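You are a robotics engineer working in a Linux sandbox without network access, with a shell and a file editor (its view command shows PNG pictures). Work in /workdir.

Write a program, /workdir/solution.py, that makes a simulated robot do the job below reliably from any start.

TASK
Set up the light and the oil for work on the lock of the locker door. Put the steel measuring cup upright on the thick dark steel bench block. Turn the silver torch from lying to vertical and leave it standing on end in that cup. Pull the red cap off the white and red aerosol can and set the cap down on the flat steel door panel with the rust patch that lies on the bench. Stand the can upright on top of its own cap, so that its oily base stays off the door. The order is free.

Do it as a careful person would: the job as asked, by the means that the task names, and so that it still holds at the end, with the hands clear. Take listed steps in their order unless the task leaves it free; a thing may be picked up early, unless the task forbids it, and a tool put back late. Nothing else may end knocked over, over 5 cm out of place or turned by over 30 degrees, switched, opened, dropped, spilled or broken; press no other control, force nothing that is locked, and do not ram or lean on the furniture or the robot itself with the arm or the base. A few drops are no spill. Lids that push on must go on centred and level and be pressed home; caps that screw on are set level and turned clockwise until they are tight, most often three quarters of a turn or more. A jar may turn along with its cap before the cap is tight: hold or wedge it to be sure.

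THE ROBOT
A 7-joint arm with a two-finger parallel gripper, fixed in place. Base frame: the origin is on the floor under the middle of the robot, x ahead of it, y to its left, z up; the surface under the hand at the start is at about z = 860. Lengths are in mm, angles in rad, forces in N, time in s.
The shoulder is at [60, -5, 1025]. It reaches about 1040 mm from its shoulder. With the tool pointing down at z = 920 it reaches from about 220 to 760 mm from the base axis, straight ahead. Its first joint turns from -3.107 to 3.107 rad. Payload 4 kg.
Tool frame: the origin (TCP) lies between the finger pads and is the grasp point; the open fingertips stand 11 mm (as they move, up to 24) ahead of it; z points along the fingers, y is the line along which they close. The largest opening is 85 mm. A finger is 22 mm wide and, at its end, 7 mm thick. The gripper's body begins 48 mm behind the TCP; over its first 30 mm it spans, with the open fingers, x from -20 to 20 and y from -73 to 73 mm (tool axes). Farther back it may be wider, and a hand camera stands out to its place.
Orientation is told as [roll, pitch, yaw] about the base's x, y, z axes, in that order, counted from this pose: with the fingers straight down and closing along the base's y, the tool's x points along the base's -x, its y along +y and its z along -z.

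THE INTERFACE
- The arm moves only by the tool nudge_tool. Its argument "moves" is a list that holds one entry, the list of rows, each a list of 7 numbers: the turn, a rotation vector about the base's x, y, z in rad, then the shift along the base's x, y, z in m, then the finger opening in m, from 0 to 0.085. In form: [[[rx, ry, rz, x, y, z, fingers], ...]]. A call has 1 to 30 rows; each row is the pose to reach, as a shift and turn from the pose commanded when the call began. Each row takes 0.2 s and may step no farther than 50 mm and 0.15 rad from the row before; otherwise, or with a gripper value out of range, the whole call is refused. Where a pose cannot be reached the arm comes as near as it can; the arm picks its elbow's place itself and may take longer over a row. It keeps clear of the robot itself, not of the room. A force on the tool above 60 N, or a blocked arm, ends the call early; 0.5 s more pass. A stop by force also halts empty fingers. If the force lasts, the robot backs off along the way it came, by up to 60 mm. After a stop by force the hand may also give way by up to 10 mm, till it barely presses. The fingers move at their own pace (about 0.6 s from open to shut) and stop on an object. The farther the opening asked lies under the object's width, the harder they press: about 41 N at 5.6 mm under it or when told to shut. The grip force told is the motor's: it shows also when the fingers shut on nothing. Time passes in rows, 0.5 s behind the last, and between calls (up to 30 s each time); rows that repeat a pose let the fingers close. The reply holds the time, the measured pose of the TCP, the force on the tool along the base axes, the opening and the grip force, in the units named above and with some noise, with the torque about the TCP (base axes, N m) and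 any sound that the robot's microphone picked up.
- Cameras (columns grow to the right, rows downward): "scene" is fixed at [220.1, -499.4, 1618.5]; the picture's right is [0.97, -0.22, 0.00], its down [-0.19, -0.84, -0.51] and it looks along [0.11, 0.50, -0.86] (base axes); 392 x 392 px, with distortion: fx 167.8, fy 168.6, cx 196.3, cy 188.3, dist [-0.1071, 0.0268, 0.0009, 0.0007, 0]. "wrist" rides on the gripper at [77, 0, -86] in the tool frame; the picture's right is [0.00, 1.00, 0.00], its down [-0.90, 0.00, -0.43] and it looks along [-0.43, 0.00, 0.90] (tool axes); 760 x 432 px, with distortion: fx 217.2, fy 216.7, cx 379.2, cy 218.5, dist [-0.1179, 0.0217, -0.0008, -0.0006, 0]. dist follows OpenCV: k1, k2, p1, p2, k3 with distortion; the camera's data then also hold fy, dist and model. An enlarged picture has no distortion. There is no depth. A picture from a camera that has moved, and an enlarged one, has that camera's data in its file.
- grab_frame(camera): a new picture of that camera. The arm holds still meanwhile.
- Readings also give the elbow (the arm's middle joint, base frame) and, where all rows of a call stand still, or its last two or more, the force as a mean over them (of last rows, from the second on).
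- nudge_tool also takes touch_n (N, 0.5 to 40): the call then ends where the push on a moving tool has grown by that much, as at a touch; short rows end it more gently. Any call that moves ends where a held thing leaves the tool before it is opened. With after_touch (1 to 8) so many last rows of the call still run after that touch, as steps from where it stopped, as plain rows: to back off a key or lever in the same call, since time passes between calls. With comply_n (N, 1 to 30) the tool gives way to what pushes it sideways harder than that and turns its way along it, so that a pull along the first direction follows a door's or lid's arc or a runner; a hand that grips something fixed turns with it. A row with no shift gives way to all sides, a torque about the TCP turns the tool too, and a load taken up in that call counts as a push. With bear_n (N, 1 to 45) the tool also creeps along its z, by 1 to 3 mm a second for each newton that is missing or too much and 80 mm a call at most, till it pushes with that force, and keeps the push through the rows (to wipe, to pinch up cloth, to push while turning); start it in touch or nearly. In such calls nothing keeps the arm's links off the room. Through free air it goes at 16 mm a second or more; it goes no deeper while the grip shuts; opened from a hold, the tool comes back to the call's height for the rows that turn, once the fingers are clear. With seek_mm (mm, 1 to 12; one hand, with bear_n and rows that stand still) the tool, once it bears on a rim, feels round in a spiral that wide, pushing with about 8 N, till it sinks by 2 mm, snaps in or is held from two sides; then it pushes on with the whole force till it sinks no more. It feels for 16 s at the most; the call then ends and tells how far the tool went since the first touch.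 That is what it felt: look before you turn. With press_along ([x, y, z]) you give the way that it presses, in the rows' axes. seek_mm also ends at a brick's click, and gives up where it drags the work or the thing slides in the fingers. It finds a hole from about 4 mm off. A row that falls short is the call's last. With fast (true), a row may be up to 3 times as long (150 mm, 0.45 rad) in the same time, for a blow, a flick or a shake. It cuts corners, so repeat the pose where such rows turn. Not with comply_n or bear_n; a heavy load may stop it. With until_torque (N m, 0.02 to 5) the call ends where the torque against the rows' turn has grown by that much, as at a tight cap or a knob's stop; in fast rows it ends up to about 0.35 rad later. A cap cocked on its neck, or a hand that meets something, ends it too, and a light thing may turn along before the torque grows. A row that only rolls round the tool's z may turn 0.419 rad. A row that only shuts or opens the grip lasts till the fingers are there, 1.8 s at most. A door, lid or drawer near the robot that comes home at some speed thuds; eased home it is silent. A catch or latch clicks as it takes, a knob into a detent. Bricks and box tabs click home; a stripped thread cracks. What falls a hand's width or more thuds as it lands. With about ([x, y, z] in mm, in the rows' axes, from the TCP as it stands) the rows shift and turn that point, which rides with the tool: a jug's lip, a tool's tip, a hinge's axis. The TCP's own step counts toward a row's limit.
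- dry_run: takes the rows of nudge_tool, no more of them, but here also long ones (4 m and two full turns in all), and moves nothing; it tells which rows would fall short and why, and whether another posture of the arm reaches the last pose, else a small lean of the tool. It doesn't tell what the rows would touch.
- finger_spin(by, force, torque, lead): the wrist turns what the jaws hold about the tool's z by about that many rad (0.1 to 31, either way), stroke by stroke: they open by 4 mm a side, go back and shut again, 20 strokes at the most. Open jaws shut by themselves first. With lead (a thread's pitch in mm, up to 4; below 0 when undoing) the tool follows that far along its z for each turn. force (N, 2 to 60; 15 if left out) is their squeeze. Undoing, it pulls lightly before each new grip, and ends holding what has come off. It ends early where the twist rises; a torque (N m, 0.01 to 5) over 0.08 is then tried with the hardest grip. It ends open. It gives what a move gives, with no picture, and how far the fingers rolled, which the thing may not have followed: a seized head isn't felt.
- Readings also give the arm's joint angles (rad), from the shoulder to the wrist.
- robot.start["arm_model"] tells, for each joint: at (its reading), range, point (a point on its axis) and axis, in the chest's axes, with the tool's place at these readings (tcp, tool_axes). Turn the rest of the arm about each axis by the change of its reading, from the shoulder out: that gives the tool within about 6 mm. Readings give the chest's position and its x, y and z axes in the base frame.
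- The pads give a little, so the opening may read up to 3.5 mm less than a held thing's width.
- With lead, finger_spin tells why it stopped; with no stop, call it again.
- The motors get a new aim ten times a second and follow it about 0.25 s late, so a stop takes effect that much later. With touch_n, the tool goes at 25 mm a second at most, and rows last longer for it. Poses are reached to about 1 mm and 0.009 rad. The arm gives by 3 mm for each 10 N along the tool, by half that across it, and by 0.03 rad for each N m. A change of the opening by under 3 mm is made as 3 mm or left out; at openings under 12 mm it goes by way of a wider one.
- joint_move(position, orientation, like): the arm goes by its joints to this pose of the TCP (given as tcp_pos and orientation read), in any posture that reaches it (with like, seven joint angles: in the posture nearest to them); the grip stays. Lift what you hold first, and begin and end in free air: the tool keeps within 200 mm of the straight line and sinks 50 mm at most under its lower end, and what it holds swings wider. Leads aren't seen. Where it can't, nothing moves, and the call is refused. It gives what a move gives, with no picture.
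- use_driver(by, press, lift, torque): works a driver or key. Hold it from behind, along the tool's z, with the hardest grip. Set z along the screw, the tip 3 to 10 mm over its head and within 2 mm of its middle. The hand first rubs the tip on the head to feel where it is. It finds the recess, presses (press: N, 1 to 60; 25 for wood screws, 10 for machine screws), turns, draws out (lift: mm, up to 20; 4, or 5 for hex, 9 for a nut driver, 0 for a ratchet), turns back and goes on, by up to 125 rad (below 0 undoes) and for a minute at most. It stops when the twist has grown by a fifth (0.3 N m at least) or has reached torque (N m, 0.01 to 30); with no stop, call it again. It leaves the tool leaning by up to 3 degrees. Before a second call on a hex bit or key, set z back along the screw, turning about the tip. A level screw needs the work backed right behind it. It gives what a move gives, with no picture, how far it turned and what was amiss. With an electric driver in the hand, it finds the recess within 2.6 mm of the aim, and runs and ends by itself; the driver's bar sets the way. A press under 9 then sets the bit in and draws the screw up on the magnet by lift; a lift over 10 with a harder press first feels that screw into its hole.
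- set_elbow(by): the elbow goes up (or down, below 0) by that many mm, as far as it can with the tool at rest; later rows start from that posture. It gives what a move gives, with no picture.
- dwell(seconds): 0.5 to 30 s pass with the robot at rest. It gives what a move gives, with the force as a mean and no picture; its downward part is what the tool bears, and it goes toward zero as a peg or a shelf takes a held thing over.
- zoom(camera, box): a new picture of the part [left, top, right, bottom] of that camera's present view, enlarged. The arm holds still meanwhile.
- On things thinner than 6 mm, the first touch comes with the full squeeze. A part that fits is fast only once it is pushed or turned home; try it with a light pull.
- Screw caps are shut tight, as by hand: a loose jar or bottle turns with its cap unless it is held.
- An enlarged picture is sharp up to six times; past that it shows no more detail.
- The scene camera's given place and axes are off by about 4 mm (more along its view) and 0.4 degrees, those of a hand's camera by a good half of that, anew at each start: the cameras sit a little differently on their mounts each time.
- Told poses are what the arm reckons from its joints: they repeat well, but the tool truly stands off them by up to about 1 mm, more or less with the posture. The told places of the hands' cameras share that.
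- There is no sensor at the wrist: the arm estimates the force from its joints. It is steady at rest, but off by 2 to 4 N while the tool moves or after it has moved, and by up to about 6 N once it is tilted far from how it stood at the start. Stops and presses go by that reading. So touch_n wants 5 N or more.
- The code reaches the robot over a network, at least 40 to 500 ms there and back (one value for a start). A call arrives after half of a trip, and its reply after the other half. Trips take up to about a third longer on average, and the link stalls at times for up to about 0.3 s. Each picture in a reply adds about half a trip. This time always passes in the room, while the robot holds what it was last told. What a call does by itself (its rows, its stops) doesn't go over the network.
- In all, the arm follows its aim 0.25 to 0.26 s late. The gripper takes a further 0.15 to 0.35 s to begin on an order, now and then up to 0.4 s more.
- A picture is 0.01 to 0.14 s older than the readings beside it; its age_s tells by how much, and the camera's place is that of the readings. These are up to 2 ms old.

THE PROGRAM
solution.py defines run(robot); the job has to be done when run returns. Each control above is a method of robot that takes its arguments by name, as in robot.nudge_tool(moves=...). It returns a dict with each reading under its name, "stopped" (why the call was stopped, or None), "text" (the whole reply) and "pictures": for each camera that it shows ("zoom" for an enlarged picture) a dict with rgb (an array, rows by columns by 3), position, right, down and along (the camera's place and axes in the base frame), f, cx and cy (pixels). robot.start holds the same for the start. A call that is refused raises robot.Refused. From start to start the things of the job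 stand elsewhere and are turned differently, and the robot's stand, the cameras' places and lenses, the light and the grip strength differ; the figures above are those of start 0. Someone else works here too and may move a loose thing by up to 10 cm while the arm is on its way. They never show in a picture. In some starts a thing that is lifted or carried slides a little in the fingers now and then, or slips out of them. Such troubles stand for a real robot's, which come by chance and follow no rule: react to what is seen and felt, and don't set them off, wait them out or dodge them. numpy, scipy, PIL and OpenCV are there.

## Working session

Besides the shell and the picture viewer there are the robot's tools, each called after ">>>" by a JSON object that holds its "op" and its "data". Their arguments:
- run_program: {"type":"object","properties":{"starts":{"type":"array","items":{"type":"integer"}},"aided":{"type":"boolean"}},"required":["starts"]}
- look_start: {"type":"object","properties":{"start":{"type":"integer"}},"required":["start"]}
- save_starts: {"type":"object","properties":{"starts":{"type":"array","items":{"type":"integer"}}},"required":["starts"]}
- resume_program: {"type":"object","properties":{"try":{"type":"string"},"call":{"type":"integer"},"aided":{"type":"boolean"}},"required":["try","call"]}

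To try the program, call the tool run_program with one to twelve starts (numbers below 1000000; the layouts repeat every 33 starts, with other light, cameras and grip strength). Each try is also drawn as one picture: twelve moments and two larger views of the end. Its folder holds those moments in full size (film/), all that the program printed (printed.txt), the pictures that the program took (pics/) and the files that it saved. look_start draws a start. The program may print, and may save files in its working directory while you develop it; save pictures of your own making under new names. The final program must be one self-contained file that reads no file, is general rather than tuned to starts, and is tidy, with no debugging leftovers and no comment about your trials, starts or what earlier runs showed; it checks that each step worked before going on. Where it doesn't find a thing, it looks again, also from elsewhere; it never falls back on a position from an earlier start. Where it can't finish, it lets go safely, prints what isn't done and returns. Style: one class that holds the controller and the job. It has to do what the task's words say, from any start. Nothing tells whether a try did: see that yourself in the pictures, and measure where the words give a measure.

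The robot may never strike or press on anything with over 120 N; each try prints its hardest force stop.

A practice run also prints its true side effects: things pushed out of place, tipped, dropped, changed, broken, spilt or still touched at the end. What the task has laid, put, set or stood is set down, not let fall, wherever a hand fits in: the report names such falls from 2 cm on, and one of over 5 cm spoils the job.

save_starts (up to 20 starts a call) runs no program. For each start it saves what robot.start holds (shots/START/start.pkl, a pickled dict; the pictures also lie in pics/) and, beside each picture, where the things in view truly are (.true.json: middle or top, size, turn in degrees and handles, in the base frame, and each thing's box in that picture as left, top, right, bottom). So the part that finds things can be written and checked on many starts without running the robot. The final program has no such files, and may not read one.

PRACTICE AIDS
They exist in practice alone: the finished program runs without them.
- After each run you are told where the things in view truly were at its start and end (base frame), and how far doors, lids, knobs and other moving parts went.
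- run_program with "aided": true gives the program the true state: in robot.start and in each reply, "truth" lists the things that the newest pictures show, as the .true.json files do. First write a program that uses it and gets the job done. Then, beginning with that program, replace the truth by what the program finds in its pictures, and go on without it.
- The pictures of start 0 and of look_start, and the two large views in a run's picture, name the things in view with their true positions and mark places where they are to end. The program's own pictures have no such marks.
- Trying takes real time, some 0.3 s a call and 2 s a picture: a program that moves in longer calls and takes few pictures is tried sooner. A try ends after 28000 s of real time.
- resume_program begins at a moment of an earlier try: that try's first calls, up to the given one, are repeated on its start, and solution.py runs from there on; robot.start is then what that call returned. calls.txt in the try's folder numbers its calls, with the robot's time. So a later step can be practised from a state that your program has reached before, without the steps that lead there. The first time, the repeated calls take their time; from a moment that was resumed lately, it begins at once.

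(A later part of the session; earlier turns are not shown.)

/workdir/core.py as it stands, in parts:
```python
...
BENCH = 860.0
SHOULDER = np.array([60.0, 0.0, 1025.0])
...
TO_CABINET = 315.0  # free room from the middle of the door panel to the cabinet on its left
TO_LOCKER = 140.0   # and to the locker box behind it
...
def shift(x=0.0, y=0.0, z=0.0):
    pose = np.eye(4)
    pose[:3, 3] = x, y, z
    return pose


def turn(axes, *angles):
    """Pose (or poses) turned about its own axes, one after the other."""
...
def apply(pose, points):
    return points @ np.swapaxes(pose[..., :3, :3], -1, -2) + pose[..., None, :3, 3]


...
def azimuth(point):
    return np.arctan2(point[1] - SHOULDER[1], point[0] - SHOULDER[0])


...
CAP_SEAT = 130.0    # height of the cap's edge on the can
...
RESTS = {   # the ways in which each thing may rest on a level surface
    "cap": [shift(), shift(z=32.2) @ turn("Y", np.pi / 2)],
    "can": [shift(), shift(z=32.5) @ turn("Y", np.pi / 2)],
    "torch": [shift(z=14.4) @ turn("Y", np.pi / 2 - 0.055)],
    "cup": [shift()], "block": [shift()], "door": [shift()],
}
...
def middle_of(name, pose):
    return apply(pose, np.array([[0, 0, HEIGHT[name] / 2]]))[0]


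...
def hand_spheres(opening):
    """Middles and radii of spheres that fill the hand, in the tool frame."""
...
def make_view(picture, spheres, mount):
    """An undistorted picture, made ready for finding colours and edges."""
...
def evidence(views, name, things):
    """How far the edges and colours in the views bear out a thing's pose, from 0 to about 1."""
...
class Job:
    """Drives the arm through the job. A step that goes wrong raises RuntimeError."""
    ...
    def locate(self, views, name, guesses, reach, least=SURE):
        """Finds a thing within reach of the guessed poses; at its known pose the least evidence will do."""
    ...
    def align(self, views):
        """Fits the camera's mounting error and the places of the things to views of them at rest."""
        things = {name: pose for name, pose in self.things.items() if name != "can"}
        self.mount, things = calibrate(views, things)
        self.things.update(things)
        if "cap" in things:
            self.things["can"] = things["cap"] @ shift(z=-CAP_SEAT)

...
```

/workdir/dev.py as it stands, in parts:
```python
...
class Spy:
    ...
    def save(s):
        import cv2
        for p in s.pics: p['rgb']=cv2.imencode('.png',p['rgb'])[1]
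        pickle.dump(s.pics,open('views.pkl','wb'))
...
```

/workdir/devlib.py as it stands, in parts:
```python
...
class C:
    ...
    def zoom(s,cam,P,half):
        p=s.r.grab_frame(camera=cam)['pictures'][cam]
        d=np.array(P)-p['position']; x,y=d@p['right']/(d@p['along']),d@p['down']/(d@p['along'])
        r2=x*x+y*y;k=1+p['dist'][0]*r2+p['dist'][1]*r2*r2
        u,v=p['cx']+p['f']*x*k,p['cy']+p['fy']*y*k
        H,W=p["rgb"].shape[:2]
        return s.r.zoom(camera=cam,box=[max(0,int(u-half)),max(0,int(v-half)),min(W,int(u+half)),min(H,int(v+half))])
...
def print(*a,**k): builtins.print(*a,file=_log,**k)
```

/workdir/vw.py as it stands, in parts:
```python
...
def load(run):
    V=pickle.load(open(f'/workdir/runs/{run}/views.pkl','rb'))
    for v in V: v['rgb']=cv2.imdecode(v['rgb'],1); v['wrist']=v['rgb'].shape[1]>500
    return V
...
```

```bash
cd /workdir && python3 -c "
from PIL import Image, ImageDraw
import glob
S=[1003,1004,1005,1006,1007,1010,1015,1017,1020,1025]
print(Image.open(sorted(glob.glob('runs/034_start1003/film/*'))[-1]).size)
for k in range(2):
    out=Image.new('RGB',(1500,1000))
    for i,s in enumerate(S[k*5:k*5+5]):
        im=Image.open(f'runs/034_start{s}/film.png').convert('RGB')
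        w,h=im.size
        last=Image.open(sorted(glob.glob(f'runs/034_start{s}/film/*'))[-1]).convert('RGB')
        t=last.resize((500,500),Image.LANCZOS)
        ImageDraw.Draw(t).text((5,5),str(s),fill=(255,255,0))
        out.paste(t,((i%3)*500,(i//3)*500))
    out.save(f'/tmp/ends{k}.png')
"
```

```text
(640, 400)
```

```bash
cd /workdir && python3 -c "
from PIL import Image, ImageDraw
import glob
S=[1003,1004,1005,1006,1007,1010,1015,1017,1020,1025]
for k in range(2):
    out=Image.new('RGB',(1600,1200))
    for i,s in enumerate(S[k*5:k*5+5]):
        last=Image.open(sorted(glob.glob(f'runs/034_start{s}/film/*'))[-1]).convert('RGB')
        t=last.crop((120,0,520,400)).resize((533,533),Image.LANCZOS)
        ImageDraw.Draw(t).text((5,5),str(s),fill=(255,255,0))
        out.paste(t,((i%3)*533,(i//3)*533))
    out.crop((0,0,1600,1066)).save(f'/tmp/ends{k}.png')
"
```

```text
(no output)
```

View /tmp/ends0.png

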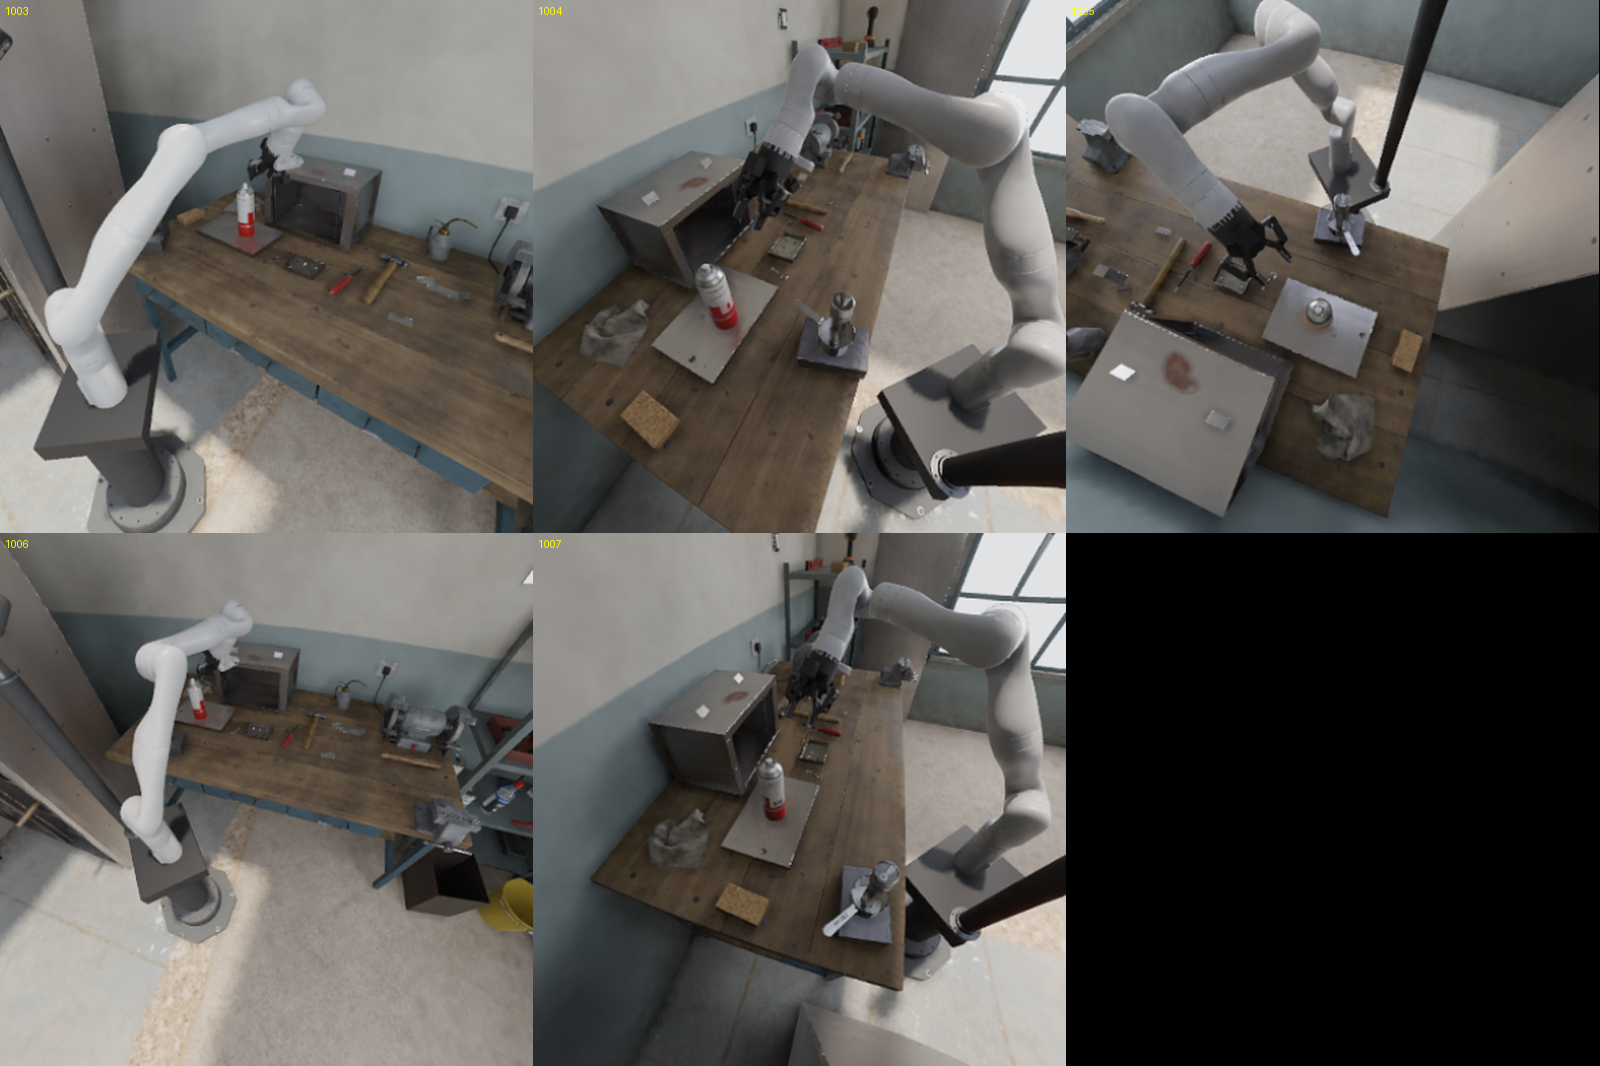

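View /tmp/ends1.png

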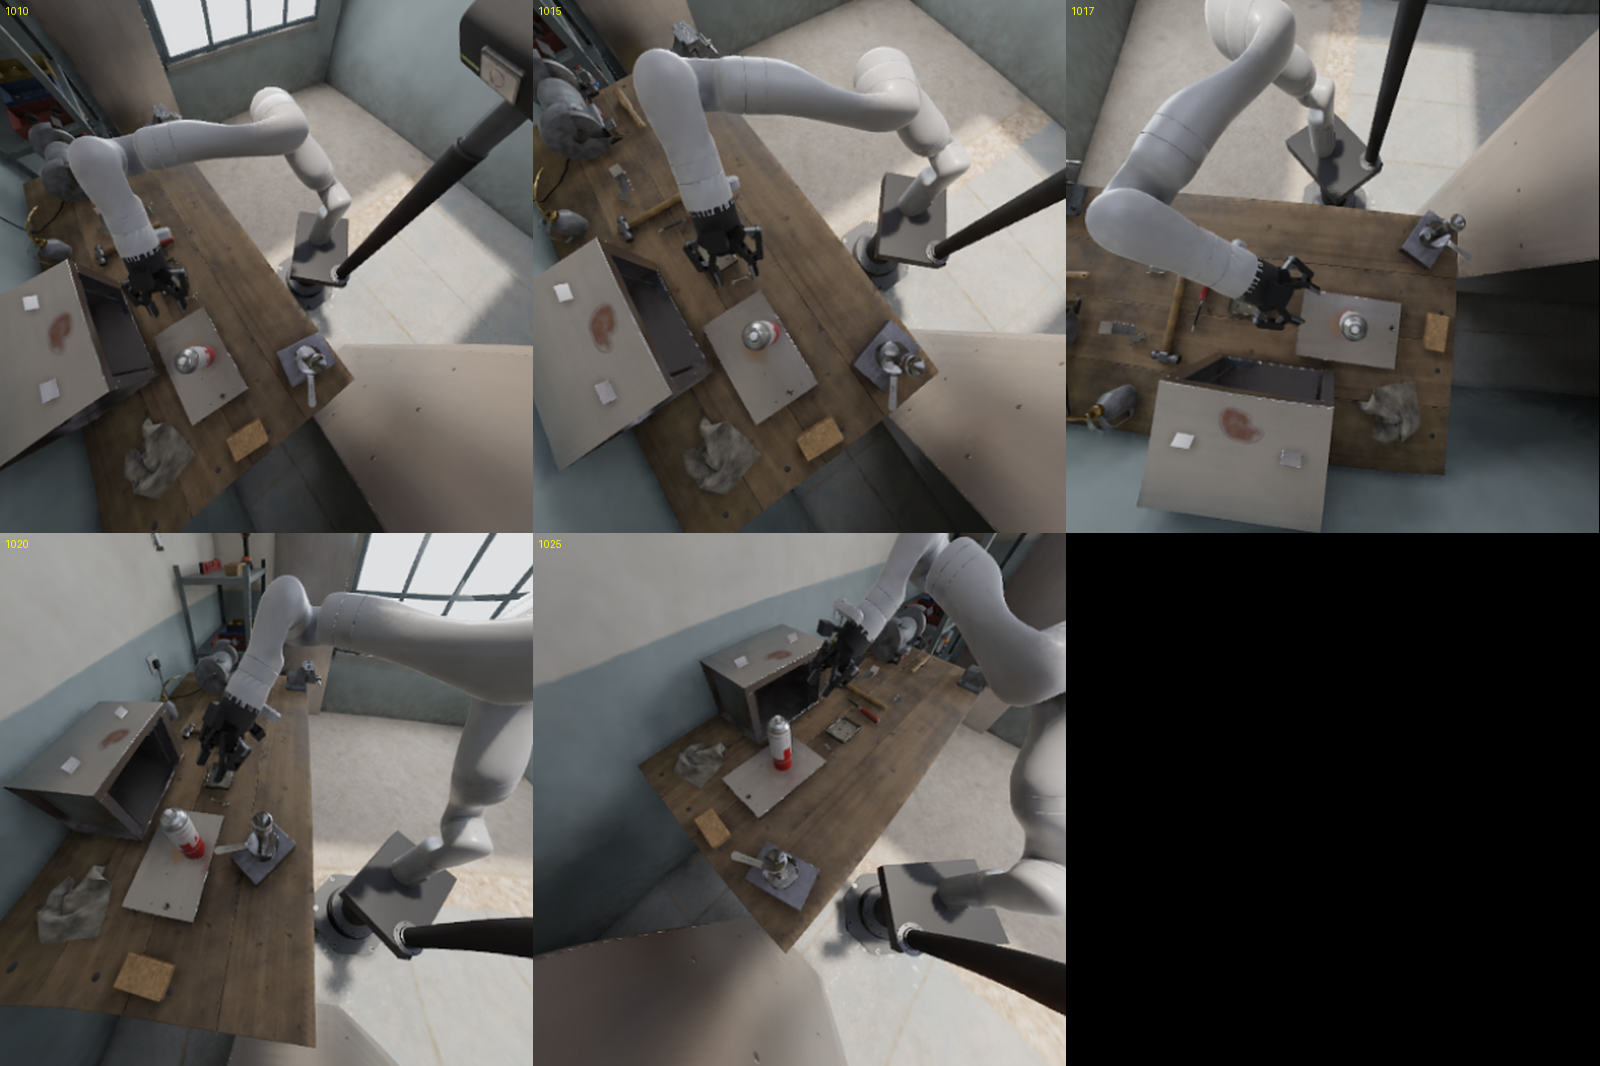

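```bash
cd /workdir && ls runs/034_start1003/pics | tail -8; ls runs/034_start1009/pics | grep png | tr '\n' ' '; python3 -c "
from PIL import Image, ImageDraw
import glob
out=Image.new('RGB',(1600,1380))
k=0
for s,idx in ((1003,(-3,-2)),(1006,(-3,-2)),(1009,(-12,-9))):
    fs=sorted(glob.glob(f'runs/034_start{s}/pics/*zoom*.png'))
    for j in idx:
        im=Image.open(fs[j]).convert('RGB')
        im=im.resize((800,int(800*im.size[1]/im.size[0])),Image.LANCZOS)
        ImageDraw.Draw(im).text((5,5),fs[j],fill=(255,255,0))
        out.paste(im,((k%2)*800,(k//2)*460)); k+=1
out.save('/tmp/e2.png')
"
```

```text
129_zoom.json
129_zoom.png
133_zoom.json
133_zoom.png
136_zoom.json
136_zoom.png
138_zoom.json
138_zoom.png
000_scene.png 000_wrist.png 001_zoom.png 002_zoom.png 004_zoom.png 007_zoom.png 009_zoom.png 012_zoom.png 015_zoom.png 017_zoom.png 021_zoom.png 025_zoom.png 028_zoom.png 030_zoom.png 037_zoom.png 039_zoom.png 042_zoom.png 045_zoom.png 047_zoom.png 051_zoom.png 056_zoom.png 058_zoom.png 062_zoom.png 066_zoom.png 069_zoom.png 072_zoom.png 074_zoom.png 078_zoom.png 083_zoom.png 089_zoom.png 092_zoom.png 094_zoom.png 098_zoom.png 100_zoom.png 104_zoom.png 108_zoom.png 111_zoom.png 114_zoom.png 117_zoom.png 121_zoom.png 123_zoom.png 126_zoom.png 129_zoom.png 134_zoom.png 140_zoom.png 142_zoom.png 144_zoom.png 147_zoom.png 149_zoom.png 152_zoom.png 157_zoom.png 164_zoom.png 166_zoom.png 170_zoom.png 172_zoom.png 174_zoom.png 177_zoom.png 180_zoom.png 183_zoom.png 186_zoom.png 188_zoom.png 191_zoom.png 193_zoom.png 197_zoom.png 
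```

View /tmp/e2.png

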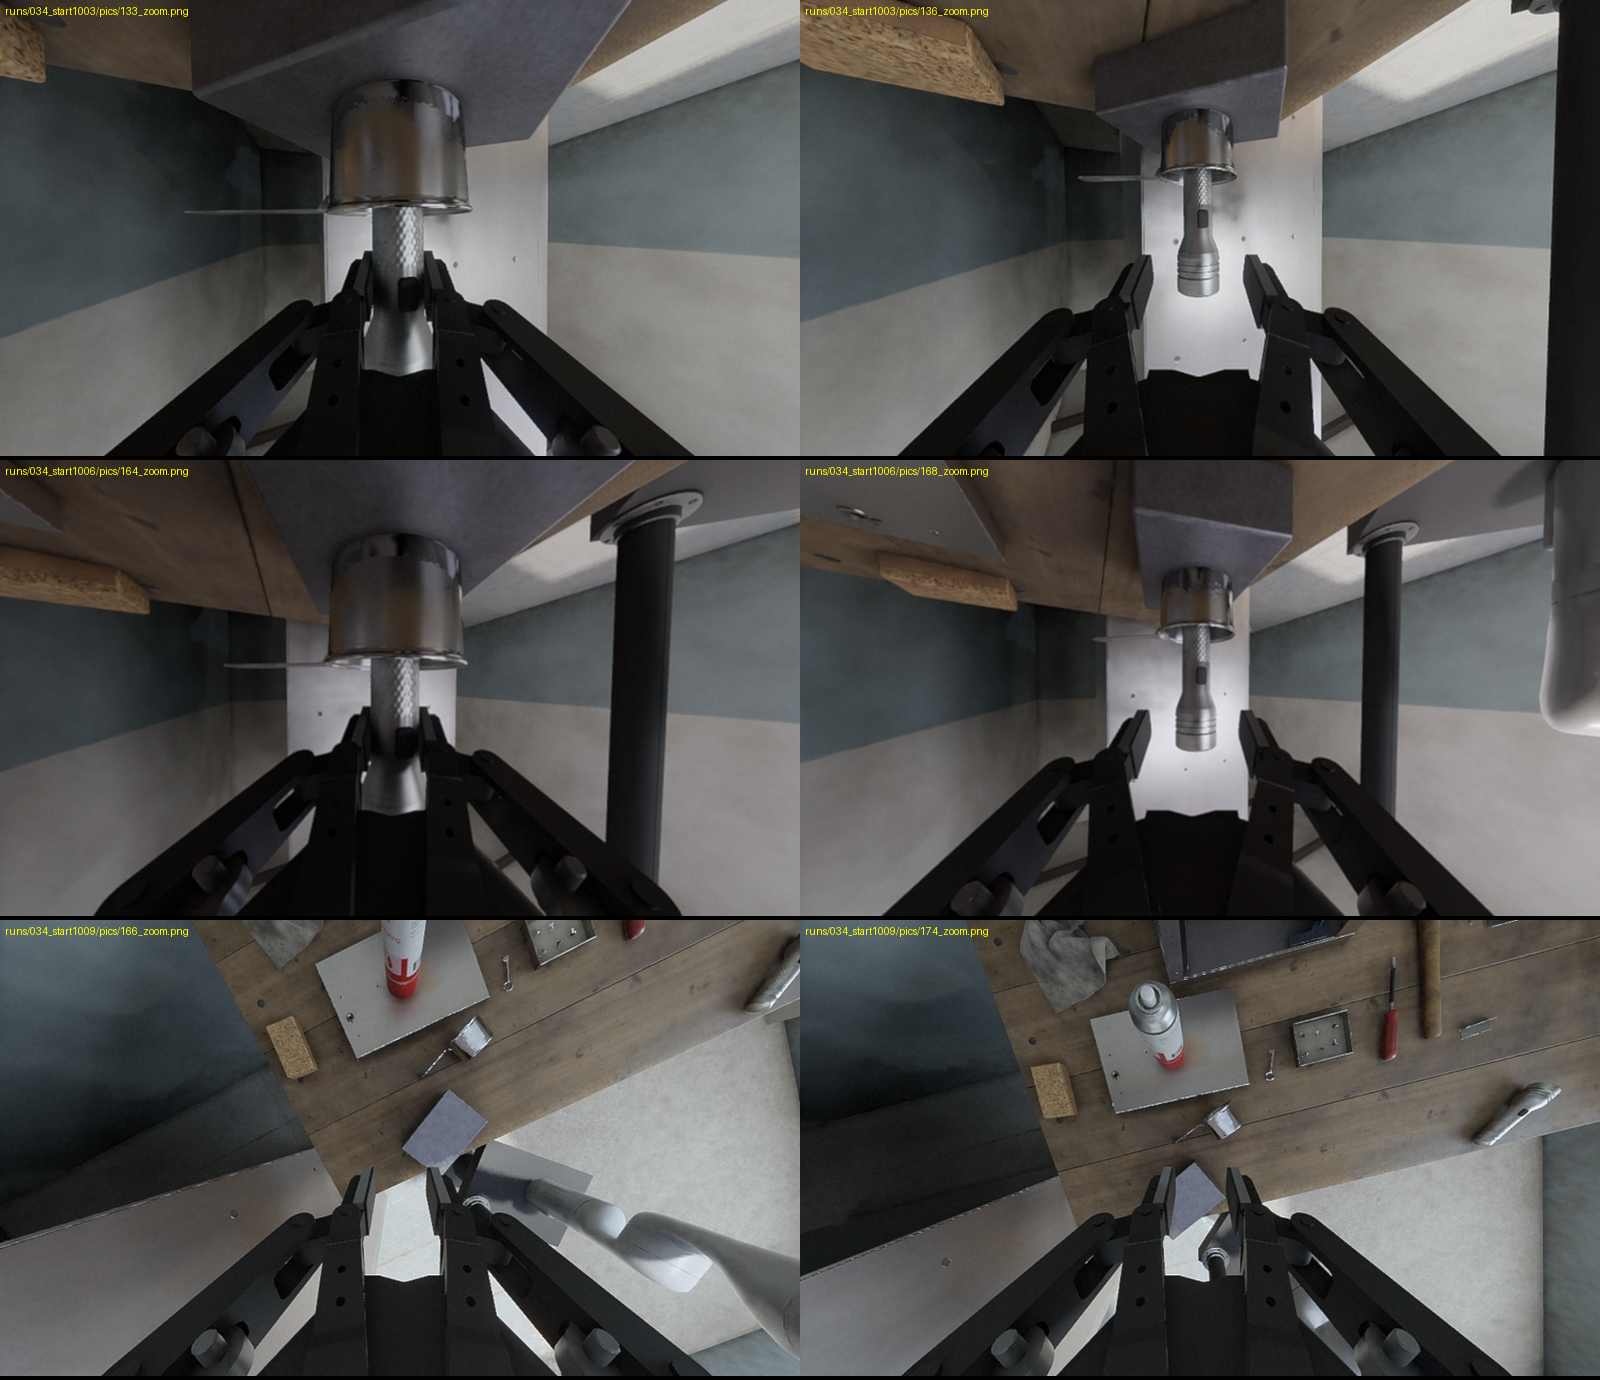

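```bash
cd /workdir && python3 -c "
from PIL import Image, ImageDraw
import glob, json, numpy as np
import core
fs=sorted(glob.glob('runs/034_start1009/pics/*zoom*.png'))
out=Image.new('RGB',(1600,1200)); k=0
for f in fs[-20:]:
    j=json.load(open(f[:-4]+'.json'))
    if k==0: print(j.keys())
    P=np.array([288,419,887.])-np.array(j['position'])
    z=P@np.array(j['along']); u=j['cx']+j['f']*(P@np.array(j['right']))/z; v=j['cy']+j['f']*(P@np.array(j['down']))/z
    im=Image.open(f).convert('RGB')
    r=j['f']*110/z
    t=im.crop((int(u-r),int(v-r),int(u+r),int(v+r))).resize((320,300),Image.LANCZOS)
    ImageDraw.Draw(t).text((5,5),f[-12:],fill=(255,255,0))
    out.paste(t,((k%5)*320,(k//5)*300)); k+=1
out.save('/tmp/e3.png')
"; sed -n 120,170p runs/034_start1009/calls.txt | cut -c1-160
```

```text
dict_keys(['position', 'right', 'down', 'along', 'f', 'cx', 'cy', 'age_s'])
120 204.3 s nudge_tool
121 204.4 s zoom
122 206.5 s nudge_tool
123 206.7 s zoom
124 208.3 s nudge_tool
125 210.8 s nudge_tool
126 211.0 s zoom
127 212.6 s nudge_tool
128 214.2 s nudge_tool
129 216.1 s nudge_tool
130 216.3 s zoom
131 219.0 s nudge_tool
132 220.6 s nudge_tool
133 222.3 s nudge_tool
134 225.1 s nudge_tool
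135 228.5 s joint_move
136 228.6 s zoom
137 234.3 s nudge_tool
138 234.5 s zoom
139 238.7 s nudge_tool
140 242.2 s joint_move
141 242.4 s zoom
142 246.8 s nudge_tool
143 247.0 s zoom
144 252.5 s nudge_tool
145 252.6 s zoom
146 261.1 s nudge_tool
147 261.2 s zoom
148 268.7 s nudge_tool
149 271.1 s nudge_tool
150 271.2 s zoom
151 276.2 s nudge_tool
152 276.4 s zoom
153 280.4 s nudge_tool
154 283.4 s joint_move
155 283.6 s zoom
156 288.0 s nudge_tool
157 288.2 s zoom
158 294.1 s nudge_tool
159 294.3 s zoom
160 303.4 s nudge_tool
161 303.5 s zoom
162 310.9 s nudge_tool
163 314.1 s nudge_tool
164 314.3 s zoom
```

View /tmp/e3.png

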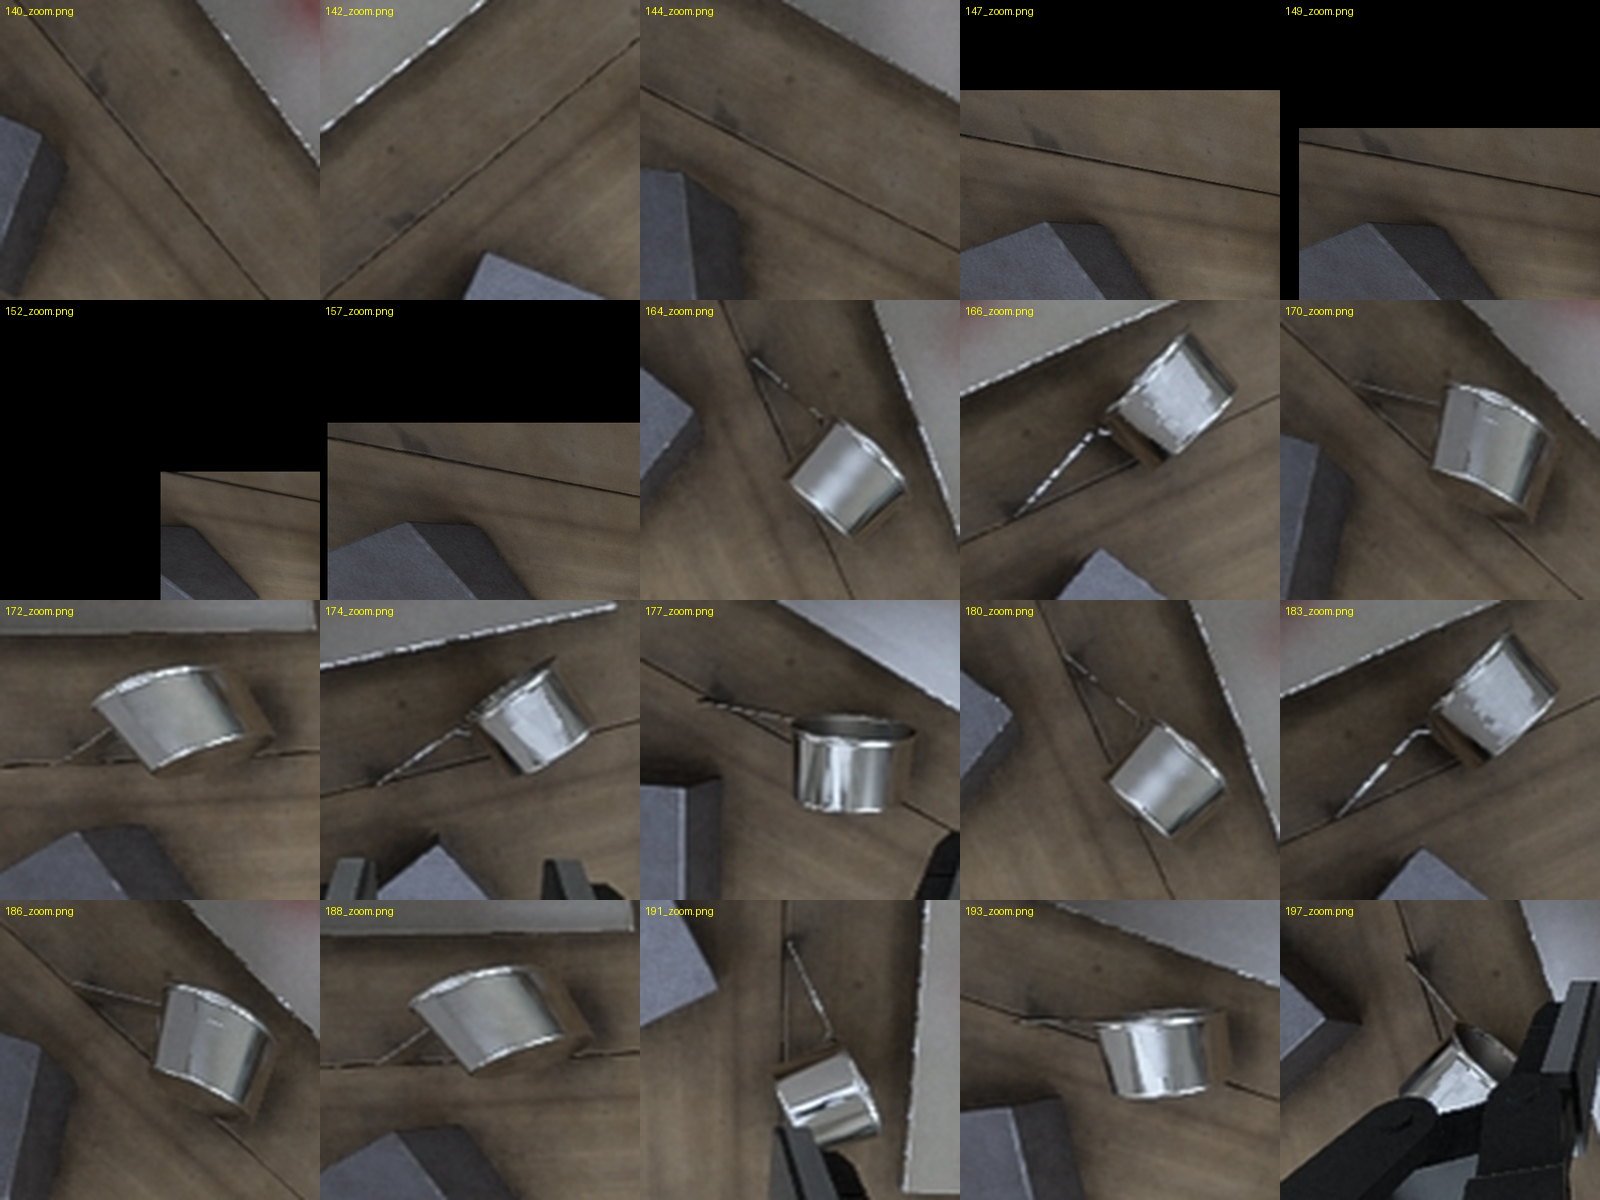

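```bash
cd /workdir && cp core.py core_034.py && cat build.sh dev.py devsol.py res.py ed.py sm.py lg.sh ov.py pv.py
```

```text
cd /workdir; cat parts/[a-z]_*.py > core.py
import sys, pickle, builtins, traceback, os
sys.path.insert(0,'/workdir')
import numpy as np
from core import *
import core
_log=open('log.txt','a',buffering=1)
def log(*a): builtins.print(*a,file=_log)
NAMES={'measuring cup':'cup','steel bench block':'block','torch':'torch','penetrating oil can':'can','locker box door panel':'door','lid':'cap'}
def tpose(t):
    n=NAMES[t['name']]; c=np.array(t['centre'],float); y=np.radians(t['yaw'])
    if n=='door': return shift(c[0],c[1],c[2]-10)@turn('ZYZ',y,0,0)
    if n=='cup': return shift(*c)@turn('ZYZ',y,0,0)@shift(-43.5,0,-26)
    if n=='torch':
        if c[2]<935 and t['tilt']>10: return shift(c[0],c[1],879)@turn('ZY',y,np.pi/2-0.055)@shift(0,0,-83.5)
        return shift(*c)@turn('ZY',y,-np.radians(t['tilt']))@shift(z=-3)@turn('Y',np.pi/2-0.055)@shift(0,0,-83.5)
    return shift(*c)@turn('ZYZ',y,0,0)@shift(z=-HEIGHT[n]/2)
SKIP=('time','tcp_pos','orientation','wrist_force','ft_torque','width','grasp_force','joint angles','elbow','chest position','chest axes','mean force',"joints allow a turn about the tool's z of")
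class Spy:
    def __init__(s,robot):
        s.r=robot; s.start=robot.start; s.Refused=robot.Refused; s.job=None; s.n=0; s.inh=(None,0); s.truth={}; s.pics=[]; s.take(robot.start,'start')
    def take(s,r,tag):
        s.moved=''
        for t in r.get('truth',[]):
            if t['name'] in NAMES:
                n=NAMES[t['name']]; o=s.truth.get(n); s.truth[n]=t
                if o and n!=(s.job and s.job.held) and (np.abs(np.subtract(o['centre'],t['centre'])).max()>2 or abs(o['tilt']-t['tilt'])>2 or abs((o['yaw']-t['yaw']+180)%360-180)>(4 if n!='torch' or t['tilt']<60 else 999)):
                    s.moved+=' MOVED %s %s dy%d t%d'%(n,np.subtract(t['centre'],o['centre']).astype(int).tolist(),(t['yaw']-o['yaw']+180)%360-180,t['tilt'])
        now={NAMES[t['name']]:t for t in r.get('truth',[]) if t['name'] in NAMES}
        for k,p in (r.get('pictures') or {}).items():
            s.pics.append(dict(p,kind=k,tag=tag,call=s.n,truth=now,reading={a:(r if 'tcp_pos' in r else s.job.reply if s.job else s.start)[a] for a in ('tcp_pos','orientation','width')},held=s.job and s.job.held,things=s.job and dict(s.job.things),mount=s.job.mount if s.job else np.eye(4)))
        return now
    def __getattr__(s,k):
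        f=getattr(s.r,k)
        def g(**a):
            r=f(**a); s.n+=1
            who=' '.join(x.name for x in traceback.extract_stack()[-6:-1] if x.name not in ('run','rows','<module>','g','attempt','move','go'))
            now=s.take(r,who)
            if k=='dry_run': return r
            h=s.job and s.job.held; x=''
            if h and h in now:
                T=shift(*r['tcp_pos'])@turn('ZYX',*r['orientation'][::-1])@np.diag([-1.,1,-1,1]) if 'tcp_pos' in r else s.job.tool
                x='| %s in hand %s y%d t%d'%(h,((np.array(now[h]['centre'])-T[:3,3])@T[:3,:3]).round(0),now[h]['yaw'],now[h]['tilt'])
            if h and h in now:
                v=(np.array(now[h]['centre'])-T[:3,3])@T[:3,:3]
                if s.inh[0]==h and np.abs(v-s.inh[1]).max()>2.5: x+=' SLID %s'%(v-s.inh[1]).round(0)
                s.inh=(h,v)
            elif not h: s.inh=(None,0)
            x+=s.moved
            if 'elbow' in r and 'can' in s.truth and s.truth['can']['tilt']<20 and h not in ('can','cap'):
                T=shift(*r['tcp_pos'])@turn('ZYX',*r['orientation'][::-1])@np.diag([-1.,1,-1,1])
                P=np.linspace(T[:3,3]-309*T[:3,2],r['elbow'],12)-s.truth['can']['centre']
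                d=np.hypot(np.maximum(np.hypot(P[:,0],P[:,1])-33,0),np.maximum(P[:,2]-81,0)).min()-46
                if d<50: x+=' FOREARM %d'%d
            if k in ('zoom','grab_frame'): log('%d %s %s'%(s.n,k,a.get('camera')),x)
            else: log('%d t%.0f %s'%(s.n,r['time'],who[-24:]),[round(v) for v in r['tcp_pos'][:2]]+r['tcp_pos'][2:],'q',np.round(r['joint angles'],1).tolist(),'F',[round(v) for v in r['wrist_force']],'w',r['width'],round(r['grasp_force']),(r['stopped'] or '')[:28],x,*[l for l in r['text'].split('\n') if l.split(':')[0] not in SKIP and not l.startswith(('stopped','truth'))])
            return r
        return g
    def save(s):
        import cv2
        for p in s.pics: p['rgb']=cv2.imencode('.png',p['rgb'])[1]
        pickle.dump(s.pics,open('views.pkl','wb'))
def err(n,T,t):
    G=tpose(t); mid=np.array([0,0,HEIGHT[n]/2,1]); d=(T@mid-G@mid)[:3]
    if n in('cap','can','torch'): a=np.degrees(np.arccos(np.clip(T[2,2],-1,1)))-t['tilt'] if n!='torch' else np.degrees(np.arccos(np.clip(T[:3,2]@G[:3,2],-1,1))) if t['centre'][2]<935 or T[2,2]>.9 and t['tilt']>80 else 0
    else:
        a=np.degrees(np.arctan2(T[1,0],T[0,0])-np.arctan2(G[1,0],G[0,0])); p=360 if n=='cup' else 180; a=(a+p/2)%p-p/2
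    return d,a
def caller(): return '.'.join(x.name for x in traceback.extract_stack()[-6:-2] if x.name not in ('run','attempt','move','go','<module>','spot','locate','look','_run','main'))
REC=[]; _ev=core.evidence
def _rec(views,name,things):
    x=_ev(views,name,things); REC.append((x,x,things[name])); return x
core.evidence=_rec
class Logged(Job):
    def off(s,n):
        t=s.robot.truth.get(n)
        if not t or n not in s.things: return ''
        d,a=err(n,s.things[n],t); return 'err %s %.0f%s'%(d.round(1).tolist(),a,' WRONG' if np.abs(d).max()>7.5 or abs(a)>8 else '')
    def locate(s,views,n,guesses,reach,least=SURE):
        REC.clear(); ok=super().locate(views,n,guesses,reach,least); s.found=REC+[(0,0,None)]; F=sorted(s.found,key=lambda e:-e[0]); b=F[0]
        o=[e for e in F[1:] if e[2] is None or apart(n,e[2],b[2])>12] or [(0,0)]
        log('  SEE',caller(),n,'%.2f m%.2f'%(b[1],b[0]-o[0][0]),s.off(n),'' if ok else 'UNSEEN'); return ok
    def look(s):
        v=super().look()
        if s.held: log('  HAND',caller(),s.held,'%.2f'%evidence([v],s.held,s.things),s.off(s.held))
        return v
    def align(s,views):
        super().align(views); log('  MOUNT',s.mount[:3,3].round(1),*[n+' '+s.off(n) for n in s.things if n!='can'])
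def go(cls,robot):
    core.print=lambda *a:(log('PRINT',*a),builtins.print(*a))
    spy=Spy(robot); job=cls(spy); spy.job=job
    try: job.run()
    except Exception as e:
        log('FAILED',traceback.format_exc()[-700:]); builtins.print('FAILED',repr(e))
    spy.save()
import sys; sys.path.insert(0,'/workdir')
from dev import *
def run(robot): go(Logged,robot)
# resume wrapper: restores the job's beliefs from the views of an earlier try
from dev import *
def resume(robot,run,call,placed,lostname):
    V=pickle.load(open('/workdir/runs/%s/views.pkl'%run,'rb'))
    v=[v for v in V if v['call']>call and v['things']][0]; h=[w for w in V if w['things'] and len(w['things'])==6][0]
    class R(Logged):
        def survey(s):
            s.things=dict(v['things']); s.homes=dict(h['things']); s.mount=v['mount']; s.placed=set(placed); s.capped='cap' not in placed and lostname!='cap'
            door=s.homes['door']; behind = door[:3, 1] * np.sign((door[:3, 3] - SHOULDER) @ door[:3, 1]); left = np.cross([0, 0, 1], behind)
            s.walls = [(door[:3, 3] + TO_CABINET * left, -left), (door[:3, 3] + TO_LOCKER * behind, -behind)]
            s.look(); s.recover(lostname)
        def picture(s,camera): return s.robot.zoom(camera=camera, box=[0,0,760,432])['pictures']['zoom']
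    go(R,robot)
class Ed:
    def __init__(s,f): s.f='/workdir/'+f; s.t=open(s.f).read()
    def rep(s,a,b):
        assert a in s.t,a
        s.t=s.t.replace(a,b,1); return s
    def cut(s,a,b,new):
        i=s.t.index(a); j=s.t.index(b,i+1) if b else len(s.t); s.t=s.t[:i]+new+s.t[j:]; return s
    def __enter__(s): return s
    def __exit__(s,e,*a):
        if not e: open(s.f,'w').write(s.t)
# one compact summary for each try of a run
import sys,glob,re,numpy as np
for d in sorted(glob.glob('runs/%s_start*'%sys.argv[1]),key=lambda d:int(d.split('start')[1])):
    L=open(d+'/log.txt').read().split('\n'); out=[]; low={}; closes=0
    for l in L:
        l=re.sub(r' q \[[^]]*\]| F \[[^]]*\]|stopped in row','',l).replace(', ',',').strip()
        m=re.match(r'SEE (\S+) (\w+) ([\d.]+) m([-\d.]+)',l)
        if m:
            k=m[2]; low[k]=min(low.get(k,(9,'')),(float(m[3]),m[1].split('.')[-1][:4]))
        if 'pull_cap grip fingers' in l:
            closes+=1
            if 'pop' in l: out.append('pop%d@%s'%(closes,re.search(r',([\d.]+)\]',l)[1]))
        if l.startswith('PULL'): out.append(l)
        if re.search('WRONG|UNSEEN|PRINT|FAILED|Error|FOREARM|left the tool|out of reach|snap|thud',l): out.append('\n   '+l[:150])
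        elif 'MOVED' in l and (not re.search(r'(grip|release) fingers',l) or max(map(abs,eval(re.search(r'MOVED \w+ (\[.*?\])',l)[1])))>5): out.append('\n   '+re.sub(r'\[.*?\] +w.*?MOVED','MOVED',l,count=1)[:130])
        elif 'SLID' in l: out.append('slid'+l[l.index('|')+1:][:4])
    print(d[5:],' '.join('%s%.2f%s'%(k,*v) for k,v in low.items()),*out[:int(sys.argv[2]) if sys.argv[2:] else 16])
# log lines of a try between two calls
awk -v a=$2 -v b=$3 '$1+0>0{n=$1} n>=a&&n<=b' runs/$1/log.txt | sed -E 's/ q \[[^]]*\]//; s/, /,/g; s/stopped in row//' | grep -vE '^[0-9]+ zoom wrist *$' | cut -c1-170
# overlay of the program's belief (at the next picture) or the truth on chosen pictures: run:call:name[:t]
from pv import *
ims=[];lab=[]; cache={}
for a in sys.argv[2:]:
    run,call,name,*o=a.split(':'); V=cache.setdefault(run,None) or [v for v in load(run) if v['wrist'] and v['kind']=='zoom']; cache[run]=V
    i=min(range(len(V)),key=lambda i:abs(V[i]['call']-int(call))); v=V[i]; w=mk(v)
    th={n:tpose(t) for n,t in v['truth'].items()} if o else V[min(i+1,len(V)-1)]['things']
    if not o and v['held'] and v['held'] in th and i+1<len(V): th=dict(th); th[v['held']]=w['tool']@np.linalg.inv(toolof(V[i+1]['reading']))@th[v['held']]
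    im=draw(w,th,name.split(','),2); ims.append(im[:760,330:1190]); lab.append('%s %d'%(run[4:],v['call']))
mont(ims,int(sys.argv[1]),'/workdir/v/a.png',min(1,2.1/int(sys.argv[1])),lab)
from vw import *
import os,time; os.chdir('/tmp')
from dev import *
def toolof(r): return shift(*r['tcp_pos'])@turn('ZYX',*r['orientation'][::-1])@np.diag([-1.,1,-1,1])
def mk(v):
    T=toolof(v['reading']); m,r=hand_spheres(v['reading']['width'])
    w=make_view(v,(apply(T,m),r),v.get('mount',np.eye(4)) if v['wrist'] else np.eye(4)); w['rgb']=v['rgb']; w['tool']=T; return w
def draw(w,things,names=None,sc=1):
    im=cv2.resize((255*(w['rgb'][...,::-1]/255.)**0.7).astype('u1'),None,fx=sc,fy=sc,interpolation=cv2.INTER_CUBIC)
    for n in names or things:
        p,nr=outline(w,n,things)
        if not len(p): continue
        c,_=edges(w,n,p,nr); a=agreement(c,np.zeros(len(p)),1.0)
        for (u,v),g in zip(project(w,p)[0],a): cv2.circle(im,(int((u+.5)*sc),int((v+.5)*sc)),0 if sc<2 else 1,(0,255,0) if g>.4 else (255,0,255),-1)
    return im
```

```bash
cd /workdir && grep -l "cup has left" runs/*/printed.txt | wc -l; grep -c "cup has left" runs/*/printed.txt | grep -v ":0"; echo; grep -c "cup is nowhere" runs/*/printed.txt | grep -v ":0"; ls runs | wc -l; cat runs/034_start1007/calls.txt | tail -60 | tr '\n' ';'
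```

```text
9
runs/021_start5/printed.txt:1
runs/022_start12/printed.txt:1
runs/023_start18/printed.txt:1
runs/027_start123/printed.txt:2
runs/027_start126/printed.txt:1
runs/027_start128/printed.txt:1
runs/028_start126/printed.txt:1
runs/034_start1009/printed.txt:2
runs/034_start1012/printed.txt:1

runs/034_start1009/printed.txt:2
130
59 89.7 s nudge_tool;60 92.2 s nudge_tool;61 92.3 s zoom;62 96.3 s nudge_tool;63 96.4 s zoom;64 98.5 s nudge_tool;65 98.6 s zoom;66 100.3 s nudge_tool;67 102.7 s nudge_tool;68 102.9 s zoom;69 104.5 s nudge_tool;70 106.0 s nudge_tool;71 107.8 s nudge_tool;72 107.9 s zoom;73 113.7 s nudge_tool;74 113.9 s zoom;75 115.5 s nudge_tool;76 116.5 s nudge_tool;77 116.7 s zoom;78 118.1 s nudge_tool;79 120.6 s nudge_tool;80 120.7 s zoom;81 122.4 s nudge_tool;82 124.8 s nudge_tool;83 125.0 s zoom;84 128.6 s nudge_tool;85 130.2 s nudge_tool;86 135.7 s nudge_tool;87 135.9 s zoom;88 140.2 s nudge_tool;89 140.3 s zoom;90 144.3 s nudge_tool;91 144.4 s zoom;92 153.8 s nudge_tool;93 153.9 s zoom;94 155.9 s nudge_tool;95 156.1 s zoom;96 157.7 s nudge_tool;97 160.2 s nudge_tool;98 160.3 s zoom;99 161.9 s nudge_tool;100 163.5 s nudge_tool;101 165.6 s nudge_tool;102 165.7 s zoom;103 172.7 s nudge_tool;104 174.7 s nudge_tool;105 174.9 s zoom;106 177.8 s nudge_tool;107 177.9 s zoom;108 178.9 s nudge_tool;109 180.4 s nudge_tool;110 180.5 s zoom;111 182.0 s nudge_tool;112 186.5 s nudge_tool;113 186.7 s zoom;114 188.3 s nudge_tool;115 190.7 s nudge_tool;116 190.8 s zoom;117 194.8 s nudge_tool;118 195.0 s zoom;
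```

```bash
cd /workdir && cat > rp.py <<'EOF'
# replays the survey of an unaided try from its saved pictures
import sys,glob,json,numpy as np
from PIL import Image
from core import *
def pic(f):
    j=json.load(open(f[:-4]+'.json')); j['rgb']=np.array(Image.open(f).convert('RGB')); return j
def views_of(run,width=85):
    d='runs/%s/pics/'%run; w0=pic(d+'000_wrist.png'); out={}
    E=shift(77,0,-86); E[:3,:3]=Rotation.from_matrix(np.c_[[0,1,0],[-.9,0,-.43],[-.43,0,.9]]).as_matrix()
    for f in sorted(glob.glob(d+'*zoom.png')):
        p=pic(f)
        if p['rgb'].shape[0]==p['rgb'].shape[1]: continue
        C=shift(*p['position']); C[:3,:3]=np.c_[p['right'],p['down'],p['along']]
        T=C@np.linalg.inv(E); m,r=hand_spheres(width)
        v=make_view(p,(apply(T,m),r),np.eye(4)); v['rgb']=p['rgb']; v['tool']=T; out[int(f.split('/')[-1][:3])]=v
    return out
class Fake:
    start={'tcp_pos':[400,0,1200],'orientation':[0,0,0],'width':85}
def surveyed(V):
    K=sorted(V); job=Job(Fake()); T=V[K[0]]['tool']; job.tool=T
    middle = shift(*SHOULDER[:2]) @ turn("Z", azimuth(T[:3, 3])) @ shift(350, 0, BENCH)
    guesses = {"cap": middle @ shift(z=CAP_SEAT), "door": middle, "block": middle, "cup": middle,"torch": middle @ RESTS["torch"][0]}
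    views=[V[k] for k in K[1:5]]
    for name,g in guesses.items():
        if name=='torch': job.align(views)
        job.locate(views,name,[g],850)
    door = job.things["door"]; behind = door[:3, 1] * np.sign((door[:3, 3] - SHOULDER) @ door[:3, 1]); left = np.cross([0, 0, 1], behind)
    job.walls = [(door[:3, 3] + TO_CABINET * left, -left),(door[:3, 3] + TO_LOCKER * behind, -behind)]
    for v in V.values(): v['pose']=v['told']@job.mount
    job.homes=dict(job.things)
    return job,views
if __name__=='__main__':
    V=views_of(sys.argv[1]); print(sorted(V)); job,views=surveyed(V)
    for n,p in job.things.items(): print(n,middle_of(n,p).round(),p[:3,2].round(2),round(evidence(views,n,job.things),2))
EOF
python3 rp.py 034_start1007; python3 - <<'EOF'
from PIL import Image, ImageDraw
import glob
fs=sorted(glob.glob('/workdir/runs/034_start1007/pics/*zoom*.png'))
pick=fs[2:6]+fs[-14:-9]
out=Image.new('RGB',(1650,940))
for k,f in enumerate(pick):
    im=Image.open(f).convert('RGB').resize((550,312),Image.LANCZOS); ImageDraw.Draw(im).text((5,5),f[-12:],fill=(255,255,0)); out.paste(im,((k%3)*550,(k//3)*313))
out.save('/tmp/e4.png')
EOF
```

```text
[2, 4, 7, 9, 12, 15, 17, 21, 29, 32, 34, 37, 40, 44, 47, 50, 52, 56, 61, 63, 67, 71, 74, 77, 79, 83, 87, 90, 93, 97, 100, 106, 108, 111, 114, 116, 119, 124, 128, 130, 133, 137, 140, 143]
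cap [ 362.  367. 1013.] [0. 0. 1.] 1.01
can [362. 367. 940.] [0. 0. 1.] 0.59
door [467. 504. 870.] [0. 0. 1.] 1.03
block [122. 440. 885.] [0. 0. 1.] 0.86
cup [508.  56. 886.] [0. 0. 1.] 0.75
torch [ 746. -206.  879.] [-1.   -0.07  0.05] 0.46
```

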